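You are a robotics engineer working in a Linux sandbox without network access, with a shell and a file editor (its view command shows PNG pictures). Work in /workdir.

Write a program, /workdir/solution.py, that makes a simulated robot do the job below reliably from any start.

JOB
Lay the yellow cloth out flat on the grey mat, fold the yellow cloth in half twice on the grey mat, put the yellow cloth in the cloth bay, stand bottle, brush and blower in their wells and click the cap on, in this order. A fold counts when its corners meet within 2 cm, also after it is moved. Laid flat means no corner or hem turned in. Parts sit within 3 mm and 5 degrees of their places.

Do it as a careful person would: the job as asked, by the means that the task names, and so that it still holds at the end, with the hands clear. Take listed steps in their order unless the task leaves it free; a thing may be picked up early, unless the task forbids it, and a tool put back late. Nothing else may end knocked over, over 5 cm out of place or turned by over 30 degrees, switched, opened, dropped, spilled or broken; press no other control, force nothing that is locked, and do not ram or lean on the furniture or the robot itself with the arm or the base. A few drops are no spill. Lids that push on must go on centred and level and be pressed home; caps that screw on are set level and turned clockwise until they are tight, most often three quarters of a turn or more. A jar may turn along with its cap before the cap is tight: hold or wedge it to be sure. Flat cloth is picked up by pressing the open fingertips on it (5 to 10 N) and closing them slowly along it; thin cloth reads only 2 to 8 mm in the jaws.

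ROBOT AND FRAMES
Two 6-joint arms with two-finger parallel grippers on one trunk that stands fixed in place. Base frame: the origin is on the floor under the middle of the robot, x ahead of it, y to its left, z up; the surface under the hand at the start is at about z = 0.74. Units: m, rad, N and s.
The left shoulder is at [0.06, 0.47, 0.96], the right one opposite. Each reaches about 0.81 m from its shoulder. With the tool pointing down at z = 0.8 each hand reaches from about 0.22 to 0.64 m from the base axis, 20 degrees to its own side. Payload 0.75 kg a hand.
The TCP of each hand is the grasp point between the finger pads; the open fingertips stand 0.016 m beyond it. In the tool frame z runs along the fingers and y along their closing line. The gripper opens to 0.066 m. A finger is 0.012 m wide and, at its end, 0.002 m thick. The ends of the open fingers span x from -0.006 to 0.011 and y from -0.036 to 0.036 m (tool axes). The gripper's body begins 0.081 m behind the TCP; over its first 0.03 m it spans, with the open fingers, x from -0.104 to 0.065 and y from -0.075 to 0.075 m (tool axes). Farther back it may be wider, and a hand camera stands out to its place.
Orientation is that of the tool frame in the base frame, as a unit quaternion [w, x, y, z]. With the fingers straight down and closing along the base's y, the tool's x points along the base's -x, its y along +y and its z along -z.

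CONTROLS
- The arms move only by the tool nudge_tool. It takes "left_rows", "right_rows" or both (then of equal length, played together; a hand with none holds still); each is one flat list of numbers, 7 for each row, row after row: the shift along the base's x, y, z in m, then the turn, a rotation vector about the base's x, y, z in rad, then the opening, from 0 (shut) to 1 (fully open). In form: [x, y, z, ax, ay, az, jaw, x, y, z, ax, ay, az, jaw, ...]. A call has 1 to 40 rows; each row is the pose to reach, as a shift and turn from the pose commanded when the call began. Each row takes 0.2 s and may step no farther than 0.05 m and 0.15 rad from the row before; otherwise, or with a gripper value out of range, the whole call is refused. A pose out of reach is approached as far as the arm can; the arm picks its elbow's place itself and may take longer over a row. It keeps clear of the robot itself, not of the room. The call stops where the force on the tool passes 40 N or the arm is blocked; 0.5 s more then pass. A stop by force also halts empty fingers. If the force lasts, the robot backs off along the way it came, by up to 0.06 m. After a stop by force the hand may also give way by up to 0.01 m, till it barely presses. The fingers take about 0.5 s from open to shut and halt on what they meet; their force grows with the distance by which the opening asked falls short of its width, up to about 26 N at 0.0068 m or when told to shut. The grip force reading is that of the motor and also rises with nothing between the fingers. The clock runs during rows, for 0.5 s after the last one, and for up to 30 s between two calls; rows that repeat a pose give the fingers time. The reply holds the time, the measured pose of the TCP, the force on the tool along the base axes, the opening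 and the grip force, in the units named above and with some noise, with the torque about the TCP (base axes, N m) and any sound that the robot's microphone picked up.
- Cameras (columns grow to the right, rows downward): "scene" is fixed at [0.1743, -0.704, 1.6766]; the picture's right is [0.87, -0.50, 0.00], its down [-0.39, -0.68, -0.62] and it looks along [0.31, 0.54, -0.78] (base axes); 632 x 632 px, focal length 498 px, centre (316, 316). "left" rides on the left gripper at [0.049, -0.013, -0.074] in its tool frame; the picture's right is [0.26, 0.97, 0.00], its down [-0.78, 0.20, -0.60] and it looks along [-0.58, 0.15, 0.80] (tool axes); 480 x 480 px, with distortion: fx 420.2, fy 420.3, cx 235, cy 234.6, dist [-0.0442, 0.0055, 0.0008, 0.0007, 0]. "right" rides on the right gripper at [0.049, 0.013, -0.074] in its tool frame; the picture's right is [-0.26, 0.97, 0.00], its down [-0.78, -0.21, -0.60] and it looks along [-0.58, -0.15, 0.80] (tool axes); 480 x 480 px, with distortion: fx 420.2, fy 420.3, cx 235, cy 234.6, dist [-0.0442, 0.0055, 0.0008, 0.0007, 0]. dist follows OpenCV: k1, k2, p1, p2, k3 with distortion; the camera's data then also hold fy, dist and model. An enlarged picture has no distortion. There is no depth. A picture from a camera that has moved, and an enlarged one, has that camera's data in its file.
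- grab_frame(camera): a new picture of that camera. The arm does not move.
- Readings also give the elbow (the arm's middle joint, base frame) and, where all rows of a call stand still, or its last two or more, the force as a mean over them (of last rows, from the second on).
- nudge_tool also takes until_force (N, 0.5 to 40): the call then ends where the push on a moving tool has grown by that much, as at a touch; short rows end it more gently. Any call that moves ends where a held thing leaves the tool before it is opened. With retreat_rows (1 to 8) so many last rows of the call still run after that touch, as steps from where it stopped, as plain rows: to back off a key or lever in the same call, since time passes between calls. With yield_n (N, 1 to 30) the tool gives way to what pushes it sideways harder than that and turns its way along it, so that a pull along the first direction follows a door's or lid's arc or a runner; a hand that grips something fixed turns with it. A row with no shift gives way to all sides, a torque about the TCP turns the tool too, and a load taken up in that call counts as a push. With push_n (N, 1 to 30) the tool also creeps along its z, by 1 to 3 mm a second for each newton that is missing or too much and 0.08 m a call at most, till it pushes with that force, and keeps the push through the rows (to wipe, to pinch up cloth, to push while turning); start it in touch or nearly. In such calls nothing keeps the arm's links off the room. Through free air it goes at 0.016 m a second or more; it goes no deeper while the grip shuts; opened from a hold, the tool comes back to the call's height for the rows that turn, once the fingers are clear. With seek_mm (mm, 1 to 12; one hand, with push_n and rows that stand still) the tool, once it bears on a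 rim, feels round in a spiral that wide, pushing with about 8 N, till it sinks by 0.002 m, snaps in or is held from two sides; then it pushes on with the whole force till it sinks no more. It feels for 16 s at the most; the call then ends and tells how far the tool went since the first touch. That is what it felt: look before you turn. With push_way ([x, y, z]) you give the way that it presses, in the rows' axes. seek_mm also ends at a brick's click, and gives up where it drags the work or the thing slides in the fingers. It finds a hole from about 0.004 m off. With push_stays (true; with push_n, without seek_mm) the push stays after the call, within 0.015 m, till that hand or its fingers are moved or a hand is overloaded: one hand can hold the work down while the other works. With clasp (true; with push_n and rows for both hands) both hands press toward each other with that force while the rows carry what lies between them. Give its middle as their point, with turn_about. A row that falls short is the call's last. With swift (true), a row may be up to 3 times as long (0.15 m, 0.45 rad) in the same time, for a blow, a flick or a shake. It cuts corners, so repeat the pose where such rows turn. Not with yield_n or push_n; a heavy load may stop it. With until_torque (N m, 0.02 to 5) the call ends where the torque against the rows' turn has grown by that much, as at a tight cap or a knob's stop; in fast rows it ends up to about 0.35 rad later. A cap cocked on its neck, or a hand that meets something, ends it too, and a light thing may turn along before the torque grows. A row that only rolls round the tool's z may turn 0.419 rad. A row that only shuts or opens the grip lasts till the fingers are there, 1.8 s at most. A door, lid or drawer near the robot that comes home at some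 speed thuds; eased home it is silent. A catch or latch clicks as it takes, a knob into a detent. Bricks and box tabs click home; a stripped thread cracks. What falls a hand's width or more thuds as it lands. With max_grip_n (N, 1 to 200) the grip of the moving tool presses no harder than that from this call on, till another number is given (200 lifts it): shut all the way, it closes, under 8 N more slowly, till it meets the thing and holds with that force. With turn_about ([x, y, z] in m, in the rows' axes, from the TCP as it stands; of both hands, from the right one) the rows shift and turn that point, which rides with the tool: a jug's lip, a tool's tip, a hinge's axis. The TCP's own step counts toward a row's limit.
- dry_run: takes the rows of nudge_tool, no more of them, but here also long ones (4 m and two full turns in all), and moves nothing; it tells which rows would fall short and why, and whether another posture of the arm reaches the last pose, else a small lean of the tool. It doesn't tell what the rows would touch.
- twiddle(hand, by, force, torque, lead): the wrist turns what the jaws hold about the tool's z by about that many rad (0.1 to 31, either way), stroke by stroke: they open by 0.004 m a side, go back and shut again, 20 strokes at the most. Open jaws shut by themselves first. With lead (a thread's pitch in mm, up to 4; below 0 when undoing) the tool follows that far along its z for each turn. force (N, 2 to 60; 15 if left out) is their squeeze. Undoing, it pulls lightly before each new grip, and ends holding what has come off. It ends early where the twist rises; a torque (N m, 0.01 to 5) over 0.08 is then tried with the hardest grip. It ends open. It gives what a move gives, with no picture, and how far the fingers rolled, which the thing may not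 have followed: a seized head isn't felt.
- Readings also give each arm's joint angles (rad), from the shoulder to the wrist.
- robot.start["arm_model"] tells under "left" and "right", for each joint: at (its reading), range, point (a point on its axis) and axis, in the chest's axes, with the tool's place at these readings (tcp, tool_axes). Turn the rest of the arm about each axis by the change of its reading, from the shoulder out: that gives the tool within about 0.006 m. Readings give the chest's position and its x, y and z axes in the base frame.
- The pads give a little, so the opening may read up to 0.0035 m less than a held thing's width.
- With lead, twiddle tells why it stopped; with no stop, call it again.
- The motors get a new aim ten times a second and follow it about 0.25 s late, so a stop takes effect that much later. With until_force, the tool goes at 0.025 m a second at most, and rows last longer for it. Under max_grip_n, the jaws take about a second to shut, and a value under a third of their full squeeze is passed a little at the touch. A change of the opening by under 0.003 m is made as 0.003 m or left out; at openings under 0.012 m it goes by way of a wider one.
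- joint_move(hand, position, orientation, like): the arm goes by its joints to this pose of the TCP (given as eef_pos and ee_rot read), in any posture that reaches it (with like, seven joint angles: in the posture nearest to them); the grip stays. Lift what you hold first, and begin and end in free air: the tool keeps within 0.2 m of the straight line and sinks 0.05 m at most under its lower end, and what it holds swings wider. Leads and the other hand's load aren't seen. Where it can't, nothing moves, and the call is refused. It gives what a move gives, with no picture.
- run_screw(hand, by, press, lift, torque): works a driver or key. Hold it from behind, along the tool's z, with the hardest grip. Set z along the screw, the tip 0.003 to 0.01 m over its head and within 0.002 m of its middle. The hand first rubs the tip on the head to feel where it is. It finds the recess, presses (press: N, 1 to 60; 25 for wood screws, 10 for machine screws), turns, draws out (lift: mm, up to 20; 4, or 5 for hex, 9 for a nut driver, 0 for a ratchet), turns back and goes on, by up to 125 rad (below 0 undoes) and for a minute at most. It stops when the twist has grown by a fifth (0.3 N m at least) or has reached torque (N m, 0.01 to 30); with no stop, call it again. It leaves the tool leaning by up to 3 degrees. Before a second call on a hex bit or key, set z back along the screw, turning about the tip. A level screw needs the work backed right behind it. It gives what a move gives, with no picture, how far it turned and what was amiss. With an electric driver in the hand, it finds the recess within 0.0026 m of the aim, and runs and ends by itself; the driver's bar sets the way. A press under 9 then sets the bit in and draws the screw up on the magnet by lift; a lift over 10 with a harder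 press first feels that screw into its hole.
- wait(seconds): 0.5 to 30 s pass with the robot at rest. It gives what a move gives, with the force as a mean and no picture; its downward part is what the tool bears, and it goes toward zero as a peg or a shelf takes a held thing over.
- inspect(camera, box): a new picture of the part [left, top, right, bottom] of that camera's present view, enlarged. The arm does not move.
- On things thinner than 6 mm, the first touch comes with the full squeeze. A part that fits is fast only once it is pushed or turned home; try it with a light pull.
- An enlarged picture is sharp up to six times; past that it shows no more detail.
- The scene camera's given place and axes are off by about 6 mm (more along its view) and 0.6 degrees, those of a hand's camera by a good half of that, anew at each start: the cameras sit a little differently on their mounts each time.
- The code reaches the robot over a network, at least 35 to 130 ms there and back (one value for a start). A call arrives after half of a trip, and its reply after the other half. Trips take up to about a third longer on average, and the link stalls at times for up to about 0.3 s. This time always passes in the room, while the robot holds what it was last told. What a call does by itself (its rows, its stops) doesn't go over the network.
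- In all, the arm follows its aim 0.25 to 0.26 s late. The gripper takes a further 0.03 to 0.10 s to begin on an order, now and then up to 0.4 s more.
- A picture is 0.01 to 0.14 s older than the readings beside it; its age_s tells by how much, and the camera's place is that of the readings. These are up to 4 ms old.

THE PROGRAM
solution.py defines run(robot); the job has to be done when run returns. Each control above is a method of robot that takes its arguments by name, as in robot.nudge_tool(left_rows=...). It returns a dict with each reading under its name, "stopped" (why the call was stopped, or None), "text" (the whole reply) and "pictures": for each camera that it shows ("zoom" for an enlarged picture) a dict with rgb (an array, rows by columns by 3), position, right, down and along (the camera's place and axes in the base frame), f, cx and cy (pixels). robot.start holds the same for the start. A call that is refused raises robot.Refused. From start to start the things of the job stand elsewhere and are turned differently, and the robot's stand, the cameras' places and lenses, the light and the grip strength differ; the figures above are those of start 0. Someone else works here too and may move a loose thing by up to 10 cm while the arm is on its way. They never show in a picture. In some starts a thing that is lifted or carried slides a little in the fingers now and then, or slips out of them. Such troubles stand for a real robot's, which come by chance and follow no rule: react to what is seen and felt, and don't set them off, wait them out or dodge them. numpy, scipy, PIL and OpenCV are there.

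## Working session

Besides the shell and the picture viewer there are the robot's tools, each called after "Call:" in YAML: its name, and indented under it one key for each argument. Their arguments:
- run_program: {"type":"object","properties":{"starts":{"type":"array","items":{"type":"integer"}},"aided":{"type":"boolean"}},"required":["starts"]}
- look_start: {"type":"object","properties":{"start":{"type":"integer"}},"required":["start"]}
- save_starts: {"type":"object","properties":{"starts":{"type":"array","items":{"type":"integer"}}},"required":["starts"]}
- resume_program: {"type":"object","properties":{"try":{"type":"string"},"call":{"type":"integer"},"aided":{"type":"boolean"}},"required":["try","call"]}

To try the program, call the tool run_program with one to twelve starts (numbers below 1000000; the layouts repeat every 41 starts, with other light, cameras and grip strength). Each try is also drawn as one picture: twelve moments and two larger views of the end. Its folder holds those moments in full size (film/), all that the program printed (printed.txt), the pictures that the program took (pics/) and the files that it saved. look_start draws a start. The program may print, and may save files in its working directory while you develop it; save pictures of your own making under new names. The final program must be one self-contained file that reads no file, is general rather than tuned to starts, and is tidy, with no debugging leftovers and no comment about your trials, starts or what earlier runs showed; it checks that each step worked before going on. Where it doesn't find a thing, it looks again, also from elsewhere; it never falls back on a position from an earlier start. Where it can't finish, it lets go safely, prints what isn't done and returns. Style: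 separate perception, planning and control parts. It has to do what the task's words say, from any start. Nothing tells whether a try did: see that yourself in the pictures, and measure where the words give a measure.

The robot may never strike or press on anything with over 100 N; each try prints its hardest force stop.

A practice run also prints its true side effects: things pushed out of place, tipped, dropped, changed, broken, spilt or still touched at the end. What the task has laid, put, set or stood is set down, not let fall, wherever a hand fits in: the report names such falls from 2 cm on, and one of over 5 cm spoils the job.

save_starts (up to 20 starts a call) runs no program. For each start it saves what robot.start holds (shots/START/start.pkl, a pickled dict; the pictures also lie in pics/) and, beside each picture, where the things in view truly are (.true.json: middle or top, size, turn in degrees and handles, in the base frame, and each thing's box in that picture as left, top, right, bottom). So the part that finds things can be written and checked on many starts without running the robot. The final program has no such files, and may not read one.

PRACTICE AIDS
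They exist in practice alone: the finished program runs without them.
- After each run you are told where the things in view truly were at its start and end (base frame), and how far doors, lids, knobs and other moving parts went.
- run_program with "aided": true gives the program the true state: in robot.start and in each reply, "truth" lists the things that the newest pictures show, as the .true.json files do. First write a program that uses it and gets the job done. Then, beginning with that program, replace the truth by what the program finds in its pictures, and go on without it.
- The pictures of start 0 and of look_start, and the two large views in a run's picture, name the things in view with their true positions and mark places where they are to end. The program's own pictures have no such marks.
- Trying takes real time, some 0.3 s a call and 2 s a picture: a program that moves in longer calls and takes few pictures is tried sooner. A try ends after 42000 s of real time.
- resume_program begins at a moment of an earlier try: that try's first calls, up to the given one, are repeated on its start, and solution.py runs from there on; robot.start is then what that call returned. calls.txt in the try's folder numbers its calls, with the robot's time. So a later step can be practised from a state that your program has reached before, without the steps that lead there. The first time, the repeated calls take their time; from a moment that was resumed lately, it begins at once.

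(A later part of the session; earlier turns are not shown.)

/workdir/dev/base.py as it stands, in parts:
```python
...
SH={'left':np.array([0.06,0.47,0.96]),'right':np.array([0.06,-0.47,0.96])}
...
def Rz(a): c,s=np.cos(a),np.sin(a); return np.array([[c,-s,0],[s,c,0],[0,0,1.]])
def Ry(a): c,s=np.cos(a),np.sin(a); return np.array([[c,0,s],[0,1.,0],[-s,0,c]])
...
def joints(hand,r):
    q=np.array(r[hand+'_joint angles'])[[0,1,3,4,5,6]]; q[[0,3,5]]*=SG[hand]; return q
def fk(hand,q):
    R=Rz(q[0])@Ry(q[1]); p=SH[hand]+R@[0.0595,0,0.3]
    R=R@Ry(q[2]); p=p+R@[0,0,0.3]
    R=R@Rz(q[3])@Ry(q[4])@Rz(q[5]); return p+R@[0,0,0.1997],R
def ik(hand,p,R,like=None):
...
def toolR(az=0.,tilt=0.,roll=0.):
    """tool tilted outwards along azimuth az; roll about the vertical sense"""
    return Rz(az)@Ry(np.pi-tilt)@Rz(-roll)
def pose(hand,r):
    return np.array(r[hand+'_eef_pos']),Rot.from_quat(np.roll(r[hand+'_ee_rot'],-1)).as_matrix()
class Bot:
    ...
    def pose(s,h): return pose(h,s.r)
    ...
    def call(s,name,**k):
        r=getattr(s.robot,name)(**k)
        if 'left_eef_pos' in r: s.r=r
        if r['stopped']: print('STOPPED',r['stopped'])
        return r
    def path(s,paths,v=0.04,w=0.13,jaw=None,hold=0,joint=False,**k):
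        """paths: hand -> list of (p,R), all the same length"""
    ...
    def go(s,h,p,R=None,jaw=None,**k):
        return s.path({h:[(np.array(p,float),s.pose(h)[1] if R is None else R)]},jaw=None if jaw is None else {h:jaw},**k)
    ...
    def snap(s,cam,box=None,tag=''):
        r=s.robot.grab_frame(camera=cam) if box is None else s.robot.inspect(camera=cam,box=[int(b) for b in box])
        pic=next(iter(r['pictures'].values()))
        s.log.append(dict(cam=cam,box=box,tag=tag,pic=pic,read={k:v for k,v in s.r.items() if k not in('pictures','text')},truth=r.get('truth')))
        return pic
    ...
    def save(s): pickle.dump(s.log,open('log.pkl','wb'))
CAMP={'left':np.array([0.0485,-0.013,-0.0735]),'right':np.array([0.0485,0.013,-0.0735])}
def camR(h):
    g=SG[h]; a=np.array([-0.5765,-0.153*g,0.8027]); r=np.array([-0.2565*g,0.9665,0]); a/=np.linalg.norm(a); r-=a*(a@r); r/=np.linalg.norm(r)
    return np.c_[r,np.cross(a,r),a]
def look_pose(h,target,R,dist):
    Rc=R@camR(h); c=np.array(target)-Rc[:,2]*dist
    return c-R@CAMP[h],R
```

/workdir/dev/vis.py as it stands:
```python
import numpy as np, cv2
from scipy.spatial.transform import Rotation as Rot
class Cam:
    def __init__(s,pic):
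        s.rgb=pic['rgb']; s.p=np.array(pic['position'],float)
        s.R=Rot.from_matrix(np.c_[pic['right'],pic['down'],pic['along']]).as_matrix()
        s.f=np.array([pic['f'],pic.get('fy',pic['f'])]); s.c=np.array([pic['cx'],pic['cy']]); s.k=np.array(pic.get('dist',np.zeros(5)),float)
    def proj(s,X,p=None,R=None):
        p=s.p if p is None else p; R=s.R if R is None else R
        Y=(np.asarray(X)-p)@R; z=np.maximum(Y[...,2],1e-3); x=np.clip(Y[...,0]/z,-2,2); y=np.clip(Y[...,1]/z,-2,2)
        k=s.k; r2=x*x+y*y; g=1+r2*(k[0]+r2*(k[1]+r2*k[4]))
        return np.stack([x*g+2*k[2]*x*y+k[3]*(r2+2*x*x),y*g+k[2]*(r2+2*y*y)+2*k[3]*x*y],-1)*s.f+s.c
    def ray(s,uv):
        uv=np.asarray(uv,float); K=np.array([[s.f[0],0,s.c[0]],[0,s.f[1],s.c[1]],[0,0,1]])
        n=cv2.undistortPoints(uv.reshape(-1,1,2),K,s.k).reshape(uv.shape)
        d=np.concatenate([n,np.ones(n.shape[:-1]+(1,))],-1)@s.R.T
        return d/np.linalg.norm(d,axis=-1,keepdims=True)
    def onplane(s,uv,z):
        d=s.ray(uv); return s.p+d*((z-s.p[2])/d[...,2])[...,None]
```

```bash
cd /workdir; cat > dev/t_kin2.py <<'EOF'
import sys,pickle,numpy as np; sys.path.insert(0,'dev')
from edges import *
from base import *
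ALL=pickle.load(open('dev/fits.pkl','rb'))
def frames(h,q):
    R=Rz(q[0]); A=[np.array([0,0,1.]),R[:,1]]; P=[SH[h],SH[h]]; R=R@Ry(q[1]); p=SH[h]+R@[0.0595,0,0.3]; A.append(R[:,1]);P.append(p)
    R=R@Ry(q[2]); p=p+R@[0,0,0.3]; A.append(R[:,2]);P.append(p); R=R@Rz(q[3]); A.append(R[:,1]);P.append(p); R=R@Ry(q[4]); A.append(R[:,2]);P.append(p)
    return np.array(A),np.array(P)
def grav(h,q):
    A,P=frames(h,q); tp,tR=fk(h,q)
    m=[(0.79,P[1]+.68*(P[2]-P[1]),1),(0.32,P[2]+.35*(P[3]-P[2]),2),(0.41,P[2]+.84*(P[3]-P[2]),3),(0.12,P[3]+tR[:,2]*.046,4),(0.7,P[3]+tR@[-.012,0,.105],5)]
    return np.array([sum(A[j]@np.cross(c-P[j],[0,0,-9.81*w]) for w,c,k in m if k>=j) for j in range(6)])
def prep(run,h):
    F=[f for f in ALL[run] if f['cam']==h and len(f['r'])>70 and np.median(abs(f['r']))<.25]
    prev=None
    for f in ALL[run]:
        if f['cam']==h:
            q=joints(h,f['read']); f['dir']=np.sign(q-prev) if prev is not None else 0*q; prev=q
    for f in F:
        c=f['c']; tR=c.R@camR(h).T; tp=c.p-tR@CAMP[h]; f['q']=joints(h,f['read']); q=ik(h,tp,tR,f['q'])
        f['q']=q if q is not None and abs(q-f['q']).max()<.03 else f['q']
        f['g']=grav(h,f['q']); f['W']=np.linalg.cholesky(np.linalg.inv(f['C']*.5+np.diag([1e-8]*3+[1e-7]*3))).T
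    return F
def pred(h,f,x,opt):
    dq=x[:6].copy()
    if 'g' in opt: dq+=x[12:18]*f['g']
    if 'b' in opt: dq+=x[18:24]*f['dir']
    if 's' in opt: dq+=x[24:30]*np.tanh(f['g']/.05)
    if 'l' in opt: dq+=x[36:42]*(f['q']-np.array([0,0,1.5,0,1.5,0]))
    p0,R0=fk(h,f['q']); p,R=fk(h,f['q']+dq)
    if 'B' in opt:
        B=Rot.from_rotvec(x[33:36]).as_matrix(); p=B@(p-SH[h])+SH[h]+x[30:33]; R=B@R
    c=f['c']; return p+R@(R0.T@(c.p-p0)+x[6:9]),R@R0.T@c.R@Rot.from_rotvec(x[9:12]).as_matrix()
def err(h,f,x,opt):
    p,R=pred(h,f,x,opt); return np.r_[p-f['p'],Rot.from_matrix(f['R'].T@R).as_rotvec()]
PR=np.r_[[.1]*5,.03,[.004]*3,[.01]*3,[.02]*6,[.01]*12,[.005]*3,[.01]*3,[.02]*6]
if __name__=='__main__':
  for run in ALL:
    for h in ['right','left']:
      F=prep(run,h); print(run,h,len(F))
      for opt in ['','g','gb','gs','gB','gl','gbsBl']:
        s=least_squares(lambda x:np.concatenate([f['W']@err(h,f,x,opt) for f in F]+[x/PR]),np.zeros(42),x_scale=PR,loss='soft_l1',f_scale=3,max_nfev=12)
        E=np.array([err(h,f,s.x,opt) for f in F if f['sd'][:3].max()<.0015]); x=s.x
        print('  %6s cost %6.0f'%(opt,s.cost),'mm',(np.median(abs(E[:,:3]),0)*1480).round(2),'deg',np.degrees(np.median(abs(E[:,3:]),0)*1.48).round(2))
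      d=lambda v:np.degrees(v).round(2)
      print('     off',d(x[:6]),'cam',(x[6:9]*1000).round(1),d(x[9:12]),'\n     g',d(x[12:18]),'b',d(x[18:24]),'s',d(x[24:30]),'\n     B',(x[30:33]*1000).round(1),d(x[33:36]),'l',d(x[36:42]))
EOF
time python3 dev/t_kin2.py
```

```text
2 right 37
         cost   1554 mm [1.99 1.55 1.35] deg [0.09 0.08 0.06]
       g cost   2390 mm [2.36 2.55 1.32] deg [0.2  0.13 0.11]
      gb cost   2109 mm [1.7  2.38 1.45] deg [0.22 0.2  0.16]
      gs cost   2369 mm [2.24 2.74 1.31] deg [0.23 0.13 0.1 ]
      gB cost   1751 mm [1.68 2.12 1.13] deg [0.18 0.14 0.07]
      gl cost   1739 mm [1.09 2.23 1.4 ] deg [0.27 0.22 0.21]
   gbsBl cost   1321 mm [1.07 2.23 1.07] deg [0.2  0.24 0.15]
     off [ 0.26 -1.33  0.16 -0.73 -0.61  1.05] cam [ 2.  -0.3 -0.5] [-0.05 -0.13  0.07] 
     g [ 0.    0.09  0.    0.03  0.04 -0.  ] b [ 0.04  0.04 -0.02  0.01 -0.06  0.03] s [ 0.   -0.01  0.    0.04  0.05 -0.  ] 
     B [-2.2 -0.   0.3] [ 0.02 -0.06  0.  ] l [ 0.38  0.06  0.09 -0.01 -0.14  0.06]
2 left 22
         cost    209 mm [0.66 0.34 0.84] deg [0.07 0.03 0.03]
       g cost    774 mm [1.58 1.53 1.71] deg [0.14 0.14 0.05]
      gb cost    784 mm [1.75 1.2  1.53] deg [0.12 0.18 0.04]
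      gs cost    770 mm [1.71 1.53 1.59] deg [0.12 0.16 0.05]
      gB cost    732 mm [1.64 1.32 1.54] deg [0.12 0.13 0.04]
      gl cost   1301 mm [1.63 1.33 2.92] deg [0.21 0.1  0.05]
   gbsBl cost   1278 mm [1.48 1.28 2.69] deg [0.2  0.1  0.04]
     off [ 1.54 -0.32  0.27 -2.99 -0.65 -1.  ] cam [0.1 0.3 0.1] [-0.03  0.05 -0.11] 
     g [ 0.    0.01  0.05 -0.01  0.    0.  ] b [-0.01 -0.01 -0.02  0.   -0.01 -0.  ] s [ 0.   -0.    0.   -0.02  0.01  0.  ] 
     B [-0.5 -0.1 -0.2] [-0.03  0.02  0.02] l [-0.08  0.02  0.    0.01 -0.02 -0.03]
3 right 37
         cost   1270 mm [1.92 2.64 0.93] deg [0.16 0.28 0.11]
       g cost    957 mm [1.59 2.54 0.83] deg [0.17 0.27 0.15]
      gb cost    920 mm [1.96 2.47 0.93] deg [0.16 0.29 0.1 ]
      gs cost    945 mm [1.58 2.57 0.86] deg [0.17 0.27 0.15]
      gB cost    164 mm [0.57 0.4  0.56] deg [0.07 0.1  0.04]
      gl cost    785 mm [2.   1.94 0.57] deg [0.17 0.29 0.1 ]
   gbsBl cost    170 mm [0.59 0.49 0.63] deg [0.07 0.08 0.03]
     off [-0.73  0.17  0.38  2.38 -1.33 -0.59] cam [-1.9  1.4 -0.1] [-0.23  0.32  0.11] 
     g [ 0.    0.03 -0.02 -0.21 -0.14 -0.01] b [-0.01  0.01 -0.   -0.01 -0.01 -0.01] s [ 0.    0.    0.   -0.01 -0.01 -0.03] 
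     B [-4.1 -1.3 -0.2] [ 0.05 -0.53 -0.01] l [ 0.07 -0.12  0.03  0.08  0.02  0.  ]
3 left 18
         cost   2997 mm [12.34  4.05  1.97] deg [0.62 1.44 0.49]
       g cost   4822 mm [17.38  6.36  3.78] deg [0.81 2.16 0.55]
      gb cost   1142 mm [6.7  1.31 1.57] deg [0.29 0.73 0.23]
      gs cost   6308 mm [22.25  8.35  4.19] deg [1.09 2.64 0.69]
      gB cost   5651 mm [19.87  7.17  4.59] deg [0.95 2.44 0.52]
      gl cost   1030 mm [5.73 1.4  1.97] deg [0.3  0.57 0.32]
   gbsBl cost   4047 mm [15.17  5.21  3.74] deg [0.85 1.74 0.48]
     off [ 2.28 -0.23 -0.49 -5.34 -0.92 -1.68] cam [-0.1 -0.6  0.1] [ 0.07  0.05 -0.18] 
     g [ 0.    0.04 -0.06  0.01 -0.01 -0.  ] b [-0.03  0.06  0.01 -0.04 -0.01 -0.01] s [ 0.   -0.   -0.    0.02 -0.02 -0.  ] 
     B [-1. -1.  0.] [-0.    0.03  0.02] l [-0.08  0.01  0.06 -0.   -0.01 -0.13]
24 right 36
         cost   1618 mm [1.75 2.38 1.04] deg [0.28 0.25 0.13]
       g cost   1246 mm [1.08 2.21 0.5 ] deg [0.22 0.21 0.13]
      gb cost   1166 mm [0.98 2.25 0.44] deg [0.23 0.25 0.09]
      gs cost   1222 mm [1.24 2.3  0.52] deg [0.22 0.19 0.12]
      gB cost    337 mm [0.53 0.41 0.53] deg [0.11 0.09 0.04]
      gl cost   1084 mm [1.55 2.39 1.24] deg [0.19 0.46 0.13]
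   gbsBl cost    302 mm [0.57 0.56 0.43] deg [0.1  0.09 0.03]
     off [-2.09  0.26  0.61  6.64 -1.47  0.89] cam [-0.3 -1.5  2.4] [0.12 0.   0.16] 
     g [ 0.   -0.03 -0.07 -0.18 -0.06 -0.02] b [-0.01  0.01  0.02  0.01  0.02 -0.01] s [ 0.    0.    0.01 -0.02 -0.02 -0.1 ] 
     B [-3.5 -3.7 -1.6] [ 0.18 -0.52 -0.02] l [ 0.1   0.15 -0.12  0.06 -0.18  0.04]
24 left 18
         cost     58 mm [0.69 0.42 0.76] deg [0.09 0.12 0.06]
       g cost     95 mm [0.83 0.54 1.29] deg [0.15 0.04 0.06]
      gb cost     97 mm [0.87 0.55 1.28] deg [0.15 0.04 0.05]
      gs cost     64 mm [0.88 0.3  1.16] deg [0.12 0.09 0.03]
      gB cost     59 mm [0.78 0.23 0.77] deg [0.07 0.09 0.02]
      gl cost     83 mm [1.12 0.75 1.32] deg [0.17 0.05 0.05]
   gbsBl cost     72 mm [0.88 0.41 1.09] deg [0.14 0.06 0.05]
     off [-0.64  0.12 -0.26  1.52 -0.34  1.15] cam [1.  1.  0.5] [ 0.03 -0.03  0.11] 
     g [-0.    0.01 -0.01  0.01 -0.02  0.  ] b [-0.    0.    0.    0.01  0.01  0.  ] s [ 0.    0.   -0.    0.03 -0.    0.  ] 
     B [ 0.5  1.1 -0.4] [ 0.02 -0.01 -0.01] l [ 0.12 -0.01  0.01 -0.    0.03  0.09]
real	1m40.851s
user	2m15.308s
sys	0m0.075s
```

```bash
cd /workdir; cat > dev/t_kin3.py <<'EOF'
import os; os.environ['OMP_NUM_THREADS']='1'
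import sys; sys.path.insert(0,'dev')
from t_kin2 import *
def J(h,f,opt):
    A,P=frames(h,f['q']); c=f['c']; Jq=np.vstack([np.cross(A,c.p-P).T,f['R'].T@A.T]); M=np.zeros((6,45)); tR=fk(h,f['q'])[1]
    M[:,:6]=Jq; M[:3,6:9]=tR; M[3:,9:12]=np.eye(3)
    if 'g' in opt: M[:,12:18]=Jq*f['g']
    if 'b' in opt: M[:,18:24]=Jq*f['dir']
    if 's' in opt: M[:,24:30]=Jq*np.tanh(f['g']/.05)
    if 'l' in opt: M[:,36:42]=Jq*(f['q']-np.array([0,0,1.5,0,1.5,0]))
    if 'B' in opt: M[:3,30:33]=np.eye(3); M[:3,33:36]=np.cross(np.eye(3),c.p-SH[h]).T; M[3:,33:36]=f['R'].T
    return M[:,:42]
for run in ALL:
    for h in ['right','left']:
      F=prep(run,h); print(run,h,len(F))
      for opt in ['','B','gB','bB','sB','lB','gbsBl']:
        x=np.zeros(42); Js=[f['W']@J(h,f,opt) for f in F]
        for it in range(10):
            H=np.diag(1/PR**2); b=-x/PR**2; chi=[]
            for f,j in zip(F,Js):
                r=f['W']@err(h,f,x,opt); w=1/(1+r@r/30) if it>1 else 1; H+=w*j.T@j; b-=w*j.T@r; chi.append(r@r)
            x+=np.linalg.solve(H,b)
        E=np.array([err(h,f,x,opt) for f in F if f['sd'][:3].max()<.0015])
        d=lambda v:np.degrees(v).round(2)
        print('  %6s chi %5.1f %5.1f'%(opt,np.median(chi),np.percentile(chi,85)),'mm',(np.median(abs(E[:,:3]),0)*1480).round(2),'deg',np.degrees(np.median(abs(E[:,3:]),0)*1.48).round(2))
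        if opt=='B': s='     off %s cam %s %s B %s %s'%(d(x[:6]),(x[6:9]*1000).round(1),d(x[9:12]),(x[30:33]*1000).round(1),d(x[33:36]))
      print(s)
      print('     off',d(x[:6]),'cam',(x[6:9]*1000).round(1),d(x[9:12]),'\n     g',d(x[12:18]),'b',d(x[18:24]),'s',d(x[24:30]),'\n     B',(x[30:33]*1000).round(1),d(x[33:36]),'l',d(x[36:42]))
EOF
time python3 dev/t_kin3.py
```

```text
2 right 37
         chi 197.0 357.8 mm [2.1  1.75 1.28] deg [0.08 0.11 0.08]
       B chi   6.2  10.6 mm [0.61 0.55 0.59] deg [0.06 0.08 0.02]
      gB chi   6.0   9.7 mm [0.72 0.62 0.59] deg [0.05 0.08 0.02]
      bB chi   5.7   9.2 mm [0.6  0.64 0.54] deg [0.07 0.09 0.02]
      sB chi   5.9  10.3 mm [0.57 0.57 0.58] deg [0.06 0.08 0.03]
      lB chi   5.7  10.8 mm [0.69 0.59 0.6 ] deg [0.05 0.08 0.02]
   gbsBl chi   5.3   8.6 mm [0.68 0.64 0.45] deg [0.06 0.07 0.03]
     off [ 0.28 -0.1  -0.26 -0.71 -0.97  1.68] cam [ 3.9 -0.1 -3.8] [-0.37  0.32 -0.5 ] B [-4.8 -1.4 -0.2] [-0.03  0.19  0.  ]
     off [ 0.28 -0.12 -0.38 -0.7  -0.95  1.06] cam [ 3.8  0.5 -4.3] [-0.36 -0.05 -0.01] 
     g [ 0.    0.    0.03 -0.12 -0.27 -0.09] b [ 0.    0.02  0.    0.   -0.01  0.  ] s [ 0.   -0.02 -0.   -0.    0.01  0.01] 
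     B [-4.8 -1.4 -0.9] [-0.04  0.2   0.  ] l [-0.02 -0.02  0.01 -0.02 -0.01 -0.01]
2 left 22
         chi   6.4  10.4 mm [0.22 0.28 0.42] deg [0.02 0.02 0.02]
       B chi   2.2   4.6 mm [0.23 0.2  0.27] deg [0.03 0.02 0.02]
      gB chi   1.6   3.8 mm [0.21 0.18 0.25] deg [0.02 0.02 0.01]
      bB chi   2.1   4.3 mm [0.21 0.18 0.26] deg [0.03 0.03 0.02]
      sB chi   1.7   3.9 mm [0.23 0.19 0.26] deg [0.02 0.02 0.01]
      lB chi   2.0   3.7 mm [0.18 0.17 0.22] deg [0.02 0.02 0.02]
   gbsBl chi   1.3   3.3 mm [0.19 0.15 0.14] deg [0.02 0.02 0.01]
     off [ 0.92  0.06  0.4  -2.89 -0.65 -1.63] cam [1.2 4.3 3.9] [-0.2  -0.12 -0.33] B [-0.5  1.8  1.8] [-0.12 -0.28  0.01]
     off [ 0.88  0.18  0.41 -2.89 -0.71 -1.5 ] cam [1.1 4.1 4.3] [-0.23 -0.03 -0.44] 
     g [ 0.   -0.01 -0.01  0.21  0.19 -0.01] b [-0.   -0.   -0.01 -0.    0.    0.  ] s [ 0.    0.    0.   -0.    0.01 -0.08] 
     B [-0.7  2.3  2.8] [-0.09 -0.26  0.01] l [-0.03  0.14  0.13  0.15  0.15 -0.01]
3 right 37
         chi 100.9 253.4 mm [2.27 2.12 0.97] deg [0.18 0.25 0.13]
       B chi   5.0  20.2 mm [0.7  0.36 0.72] deg [0.08 0.09 0.05]
      gB chi   5.7  19.3 mm [0.61 0.31 0.65] deg [0.09 0.08 0.04]
      bB chi   5.4  18.9 mm [0.62 0.3  0.65] deg [0.09 0.07 0.04]
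      sB chi   4.9  20.3 mm [0.68 0.37 0.7 ] deg [0.08 0.09 0.05]
      lB chi   5.7  16.8 mm [0.56 0.3  0.68] deg [0.08 0.07 0.03]
   gbsBl chi   6.4  15.2 mm [0.54 0.25 0.64] deg [0.08 0.07 0.04]
     off [-0.65  0.59  0.3   2.36 -1.45 -0.34] cam [-2.2  1.3  1. ] [-0.19  0.44 -0.06] B [-4.6 -2.   1.5] [ 0.14 -0.68 -0.01]
     off [-0.67  0.25  0.11  2.37 -1.38  0.14] cam [-2.   0.9  0.5] [-0.16  0.72 -0.45] 
     g [ 0.    0.06  0.04 -0.44 -0.37 -0.03] b [-0.    0.01  0.   -0.   -0.01 -0.01] s [0.   0.   0.   0.01 0.01 0.03] 
     B [-4.5 -1.9  0.5] [ 0.13 -0.67 -0.01] l [ 0.02 -0.31  0.03 -0.2  -0.06 -0.01]
3 left 18
         chi  88.4 189.1 mm [1.31 1.48 2.2 ] deg [0.13 0.16 0.18]
       B chi   6.7  18.2 mm [0.38 0.43 0.7 ] deg [0.05 0.04 0.05]
      gB chi   6.5  16.4 mm [0.4  0.35 0.64] deg [0.04 0.05 0.06]
      bB chi   6.9  13.0 mm [0.37 0.32 0.44] deg [0.03 0.02 0.03]
      sB chi   6.4  17.3 mm [0.4  0.46 0.67] deg [0.05 0.04 0.07]
      lB chi   5.1  11.1 mm [0.3  0.21 0.53] deg [0.07 0.03 0.04]
   gbsBl chi   4.8  10.9 mm [0.54 0.25 0.32] deg [0.05 0.04 0.03]
     off [ 1.39  0.51 -1.   -4.48 -2.14  0.29] cam [-3.  -2.1  0.3] [ 0.45  2.27 -3.21] B [-12.4   3.8  -1.6] [ 0.07 -0.31  0.01]
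     off [ 1.65 -0.45 -0.72 -4.44 -2.13 -0.9 ] cam [-2.  -1.   0.2] [ 0.38  1.52 -2.26] 
     g [ 0.    0.09  0.   -0.78  0.02  0.02] b [-0.   -0.01 -0.01  0.02 -0.02  0.01] s [ 0.   -0.   -0.01  0.05  0.03 -0.07] 
     B [-11.5   1.9  -1.6] [ 0.29 -0.12  0.02] l [ 0.26 -0.33 -0.01 -0.16  0.09  0.1 ]
24 right 36
         chi 158.3 316.8 mm [1.77 2.16 0.91] deg [0.22 0.24 0.13]
       B chi   9.9  31.4 mm [0.48 0.4  0.77] deg [0.1  0.07 0.03]
      gB chi  10.7  31.5 mm [0.48 0.43 0.66] deg [0.09 0.06 0.04]
      bB chi  10.1  28.4 mm [0.5  0.4  0.77] deg [0.1  0.06 0.04]
      sB chi  10.7  29.8 mm [0.49 0.42 0.71] deg [0.1  0.06 0.03]
      lB chi   9.5  35.8 mm [0.62 0.37 0.61] deg [0.1  0.04 0.03]
   gbsBl chi   9.3  31.8 mm [0.69 0.38 0.42] deg [0.09 0.04 0.04]
     off [-1.99  0.49  0.23  6.62 -1.61  0.88] cam [-0.7 -1.3  4. ] [ 0.16 -0.05  0.2 ] B [-4.5 -4.8  0.9] [ 0.29 -0.67 -0.02]
     off [-2.    0.45  0.04  6.62 -1.53  2.37] cam [-0.3 -2.5  3.3] [ 0.2   0.83 -1.01] 
     g [ 0.   -0.01  0.06 -0.45 -0.55  0.04] b [ 0.    0.02  0.01  0.02  0.01 -0.01] s [ 0.    0.    0.    0.01  0.01 -0.03] 
     B [-4.1 -4.5 -0.5] [ 0.28 -0.71 -0.02] l [ 0.03  0.03 -0.1  -0.33 -0.26  0.01]
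24 left 18
         chi   4.4  11.3 mm [0.8  0.33 0.71] deg [0.08 0.12 0.05]
       B chi   3.4   7.3 mm [0.68 0.42 0.41] deg [0.07 0.11 0.05]
      gB chi   3.1   7.0 mm [0.56 0.28 0.62] deg [0.04 0.08 0.04]
      bB chi   3.2   7.2 mm [0.65 0.33 0.36] deg [0.06 0.08 0.06]
      sB chi   2.9   7.4 mm [0.61 0.32 0.46] deg [0.06 0.09 0.04]
      lB chi   3.2   5.7 mm [0.6  0.18 0.51] deg [0.05 0.08 0.04]
   gbsBl chi   2.9   4.7 mm [0.42 0.18 0.74] deg [0.07 0.06 0.03]
     off [-0.52  0.09 -0.34  1.55 -0.36  1.11] cam [1.4 2.5 2.3] [-0.06 -0.23  0.31] B [-2.3 -0.5  0.5] [ 0.11  0.09 -0.01]
     off [-0.6  -0.04 -0.29  1.54 -0.33  1.28] cam [2.3 2.3 1.5] [-0.09 -0.17  0.18] 
     g [ 0.    0.03 -0.03  0.49 -0.25 -0.04] b [-0.   -0.   -0.01 -0.01 -0.01  0.01] s [ 0.   -0.   -0.   -0.07  0.02 -0.06] 
     B [-2.1 -1.   0.2] [ 0.23  0.1  -0.01] l [-0.11 -0.08  0.11  0.38  0.11 -0.03]
real	0m3.932s
user	0m3.640s
sys	0m0.149s
```

```bash
cd /workdir; cat > solution.py <<'EOF'
import sys; sys.path.insert(0,'/workdir/dev')
from base import *
def run(robot):
    b=Bot(robot); h='right'; rec=[]
    def note(tag,cmd): rec.append((tag,cmd.copy(),{k:v for k,v in b.r.items() if k not in ('pictures','truth')}))
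    def jm(q):
        p,R=fk(h,q); r=b.call('joint_move',hand=h,position=list(map(float,p)),orientation=list(map(float,np.roll(Rot.from_matrix(R).as_quat(),1))))
    def step(q0,q1,n=1,hold=0,**k):
        p0,R0=fk(h,q0); rows=[]
        for t in list(np.arange(1,n+1)/n)+[1]*hold:
            p,R=fk(h,q0+(q1-q0)*t); rows+=[*(p-p0),*Rot.from_matrix(R@R0.T).as_rotvec(),1]
        return b.call('nudge_tool',right_rows=[float(x) for x in rows],**k)
    q=ik(h,np.array([.58,-.42,.88]),toolR(0.1,0.0,0))
    jm(q); note('jm',q)
    for d in [.003]*9+[-.003]*16+[.003]*10:
        q1=q+d*np.array([1,1,-1,2,2,2]); step(q,q1); q=q1; note('st',q)
    for d in [.03,-.03,.03,-.03]:
        q1=q+d*np.array([1,1,-1,2,2,2]); step(q,q1); q=q1; note('big',q)
        b.call('wait',seconds=1); note('wait',q)
    R=toolR(0.7,0,0)
    q=ik(h,np.array([.42,-.15,.82]),R); jm(q); note('jm',q)
    for z in np.arange(.79,.725,-.005):
        q1=ik(h,np.array([.42,-.15,z]),R); step(q,q1,2); q=q1; note('down',q)
    for z in np.arange(.735,.79,.01):
        q1=ik(h,np.array([.42,-.15,z]),R); step(q,q1,2); q=q1; note('up',q)
    r=b.go(h,b.pose(h)[0]+[0,0,-.04],until_force=4); note('until',q); print(r['text'][:600])
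    r=b.call('nudge_tool',right_rows=[0,0,0,0,0,0,1]*8,push_n=7); note('push',q); print(r['text'][:100],[l for l in r['text'].split('\n') if l.startswith('right') or ':' not in l])
    r=b.go(h,b.pose(h)[0]+[0,0,.15]); note('up',q)
    pickle.dump(rec,open('rec.pkl','wb'))
    T={x['name']:x for x in robot.start['truth']}
    for az,d in [(-.2,.3),(-.7,.3)]:
        R=toolR(az,-.6,0); p,R=look_pose(h,np.array([.36,-.45,.78]),R,.42)
        b.go(h,p,R,joint=True,hold=2); b.snap(h)
    sc=b.snap('scene')
    b.save()
EOF
```

```text
(no output)
```

Call:
run_program:
  starts: [2,24]
  aided: true

```text
start 2: the program crashed; ended at 63 s after 68 calls; force stops 1, the hardest at 45 N; side effects: none; picture: runs/006_start2/film.png
truly, at the start (base frame, m): yellow cloth middle [0.498, 0.123, 0.76], its own corners [[0.409, 0.2, 0.75], [0.433, 0.126, 0.741], [0.521, 0.012, 0.742], [0.519, 0.205, 0.752]], 24% lying open; cloth bay top [0.473, -0.47, 0.752], turned -90.0 degrees; screen cleaner bottle middle [0.323, -0.343, 0.799], turned 158.0 degrees; red vent brush middle [0.329, -0.498, 0.79], turned -90.0 degrees; black dust blower middle [0.329, -0.565, 0.798], turned -90.0 degrees; blue spray cap middle [0.329, -0.44, 0.762], turned -90.0 degrees; cleaning board middle [0.467, -0.47, 0.744], turned -90.0 degrees; blue cleaning case middle [0.502, -0.47, 0.762], turned -90.0 degrees; white lead plug middle [0.596, -0.643, 0.752], turned 0.0 degrees
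truly, at the end (base frame, m): yellow cloth middle [0.498, 0.123, 0.76], its own corners [[0.409, 0.2, 0.75], [0.433, 0.126, 0.741], [0.521, 0.012, 0.742], [0.519, 0.205, 0.752]], 24% lying open; grey mat top [0.485, -0.12, 0.74], turned -90.0 degrees; cloth bay top [0.473, -0.47, 0.752], turned -90.0 degrees; screen cleaner bottle middle [0.323, -0.343, 0.799], turned 158.0 degrees; red vent brush middle [0.329, -0.498, 0.79], turned -90.0 degrees; black dust blower middle [0.329, -0.565, 0.798], turned -90.0 degrees; blue spray cap middle [0.329, -0.44, 0.762], turned -90.0 degrees; cleaning board middle [0.467, -0.47, 0.744], turned -90.0 degrees; blue cleaning case middle [0.502, -0.47, 0.762], turned -90.0 degrees; leaflet middle [0.814, -0.009, 0.873], turned -95.0 degrees
STOPPED stopped in row 2 (right hand): the force on the tool passed its limit at 45 N (the readings are from after the stop); the commanded pose is now the measured one
STOPPED stopped in row 2 (right hand): the force on the tool changed by as much as was asked; the commanded pose now lies on the row's line, as far along as the tool got
clock: 59.3
left_eef_pos: [0.3527, 0.0182, 0.961]
left_ee_rot: [-0.004, 0.001, 1.0, 0.008]
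left_wrist_force: [0.1, 0.3, -0.1]
left_torque: [0.0, -0.02, -0.01]
left_opening: 0.0659
left_grasp_force: 0.2
left_joint angles: [0.997, 0.717, 0.0, 0.808, -0.002, 1.634, 0.993]
left_elbow: [0.1911, 0.267, 1.1469]
right_eef_pos: [0.4203, -0.1498, 0.7906]
right_ee_rot: [0.0, -0.357, 0.934, 0.002]
right_wrist_force: [-2.0, -1.3, -0.5]
right_torque: [0.17, -0.21, -0.02]
right_opening: 0.0659
right_grasp_force: 0.1
right_joint angles: [0.726, 0.67, 0.0, 1.494, 0.003, 0.976, -0.007]
right_elbow: [0.2341, -0.
clock: 61.5
left_eef_pos: [0.3527, 0.0182, 0.961]
left_ee_rot: [-0.004, 0.001, 1.0, 0.008]
left_wris ['right_eef_pos: [0.4229, -0.1475, 0.7747]', 'right_ee_rot: [0.008, -0.357, 0.934, 0.005]', 'right_wrist_force: [1.0, 1.2, 3.5]', 'right_mean force: [0.79, 0.8, 3.04]', 'right_torque: [-0.16, 0.2, -0.04]', 'right_opening: 0.0659', 'right_grasp_force: 0.0', 'right_joint angles: [0.724, 0.702, 0.0, 1.496, 0.003, 0.927, -0.007]', 'right_elbow: [0.2391, -0.3109, 1.151]', "right joints allow a turn about the tool's z of: [2.967, -2.967]"]
Traceback (most recent call last):
  File "solution.py", line 33, in run
    b.go(h,p,R,joint=True,hold=2); b.snap(h)
    ~~~~^^^^^^^^^^^^^^^^^^^^^^^^^
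  File "/workdir/dev/base.py", line 85, in go
    return s.path({h:[(np.array(p,float),s.pose(h)[1] if R is None else R)]},jaw=None if jaw is None else {h:jaw},**k)
           ~~~~~~^^^^^^^^^^^^^^^^^^^^^^^^^^^^^^^^^^^^^^^^^^^^^^^^^^^^^^^^^^^^^^^^^^^^^^^^^^^^^^^^^^^^^^^^^^^^^^^^^^^^^
  File "/workdir/dev/base.py", line 60, in path
    seg={h:[fk(h,qs[h]+(q1[h]-qs[h])*t/n) for t in range(n+1)] for h in paths}
                        ~~~~~^~~~~~
TypeError: unsupported operand type(s) for -: 'NoneType' and 'float'

start 24: the program crashed; ended at 65 s after 68 calls; force stops 1, the hardest at 42 N; side effects: none; picture: runs/006_start24/film.png
truly, at the start (base frame, m): yellow cloth middle [0.468, 0.249, 0.759], its own corners [[0.349, 0.257, 0.747], [0.408, 0.193, 0.746], [0.59, 0.211, 0.745], [0.441, 0.353, 0.741]], 22% lying open; grey mat top [0.485, -0.07, 0.74], turned -90.0 degrees; cloth bay top [0.473, -0.42, 0.752], turned -90.0 degrees; screen cleaner bottle middle [0.3, -0.445, 0.799], turned 164.0 degrees; red vent brush middle [0.346, -0.46, 0.79], turned 88.0 degrees; black dust blower middle [0.326, -0.544, 0.798], turned 5.0 degrees; blue spray cap middle [0.339, -0.339, 0.762], turned 138.0 degrees; cleaning board middle [0.467, -0.42, 0.744], turned -90.0 degrees; blue cleaning case middle [0.502, -0.42, 0.762], turned -90.0 degrees
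truly, at the end (base frame, m): yellow cloth middle [0.468, 0.249, 0.759], its own corners [[0.349, 0.257, 0.747], [0.408, 0.193, 0.746], [0.59, 0.211, 0.745], [0.441, 0.353, 0.741]], 22% lying open; grey mat top [0.485, -0.07, 0.74], turned -90.0 degrees; cloth bay top [0.473, -0.42, 0.752], turned -90.0 degrees; screen cleaner bottle middle [0.3, -0.445, 0.799], turned 164.0 degrees; red vent brush middle [0.346, -0.46, 0.79], turned 88.0 degrees; black dust blower middle [0.326, -0.544, 0.798], turned 5.0 degrees; blue spray cap middle [0.339, -0.339, 0.762], turned 138.0 degrees; cleaning board middle [0.467, -0.42, 0.744], turned -90.0 degrees; blue cleaning case middle [0.502, -0.42, 0.762], turned -90.0 degrees; leaflet middle [0.752, -0.044, 0.873], turned -88.0 degrees
STOPPED stopped in row 2 (right hand): the force on the tool passed its limit at 42 N (the readings are from after the stop); the commanded pose is now the measured one
STOPPED stopped in row 2 (right hand): the force on the tool changed by as much as was asked; the commanded pose now lies on the row's line, as far along as the tool got
clock: 61.6
left_eef_pos: [0.2816, 0.0715, 1.0542]
left_ee_rot: [-0.003, 0.001, 1.0, 0.004]
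left_wrist_force: [-0.2, -0.3, 0.3]
left_torque: [0.01, -0.03, -0.01]
left_opening: 0.066
left_grasp_force: 0.0
left_joint angles: [1.063, 0.354, 0.0, 1.105, 0.002, 1.693, 1.061]
left_elbow: [0.138, 0.3301, 1.2209]
right_eef_pos: [0.4234, -0.1489, 0.7896]
right_ee_rot: [0.003, -0.329, 0.944, 0.002]
right_wrist_force: [5.8, 5.3, -2.4]
right_torque: [0.15, -0.2, 0.0]
right_opening: 0.066
right_grasp_force: 0.0
right_joint angles: [0.723, 0.677, 0.0, 1.485, 0.0, 0.972, 0.052]
right_elbow: [0.2361, -0.3151,
clock: 63.8
left_eef_pos: [0.2816, 0.0715, 1.0542]
left_ee_rot: [-0.003, 0.001, 1.0, 0.004]
left_wri ['right_eef_pos: [0.4234, -0.1489, 0.7738]', 'right_ee_rot: [0.003, -0.329, 0.944, 0.002]', 'right_wrist_force: [-2.3, -1.6, 4.1]', 'right_mean force: [2.69, 1.92, 2.56]', 'right_torque: [-0.18, 0.17, 0.03]', 'right_opening: 0.066', 'right_grasp_force: 0.1', 'right_joint angles: [0.724, 0.709, 0.0, 1.489, 0.002, 0.939, 0.052]', 'right_elbow: [0.2401, -0.3113, 1.149]', "right joints allow a turn about the tool's z of: [2.967, -2.967]"]
Traceback (most recent call last):
  File "solution.py", line 33, in run
    b.go(h,p,R,joint=True,hold=2); b.snap(h)
    ~~~~^^^^^^^^^^^^^^^^^^^^^^^^^
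  File "/workdir/dev/base.py", line 85, in go
    return s.path({h:[(np.array(p,float),s.pose(h)[1] if R is None else R)]},jaw=None if jaw is None else {h:jaw},**k)
           ~~~~~~^^^^^^^^^^^^^^^^^^^^^^^^^^^^^^^^^^^^^^^^^^^^^^^^^^^^^^^^^^^^^^^^^^^^^^^^^^^^^^^^^^^^^^^^^^^^^^^^^^^^^
  File "/workdir/dev/base.py", line 60, in path
    seg={h:[fk(h,qs[h]+(q1[h]-qs[h])*t/n) for t in range(n+1)] for h in paths}
                        ~~~~~^~~~~~
TypeError: unsupported operand type(s) for -: 'NoneType' and 'float'
```

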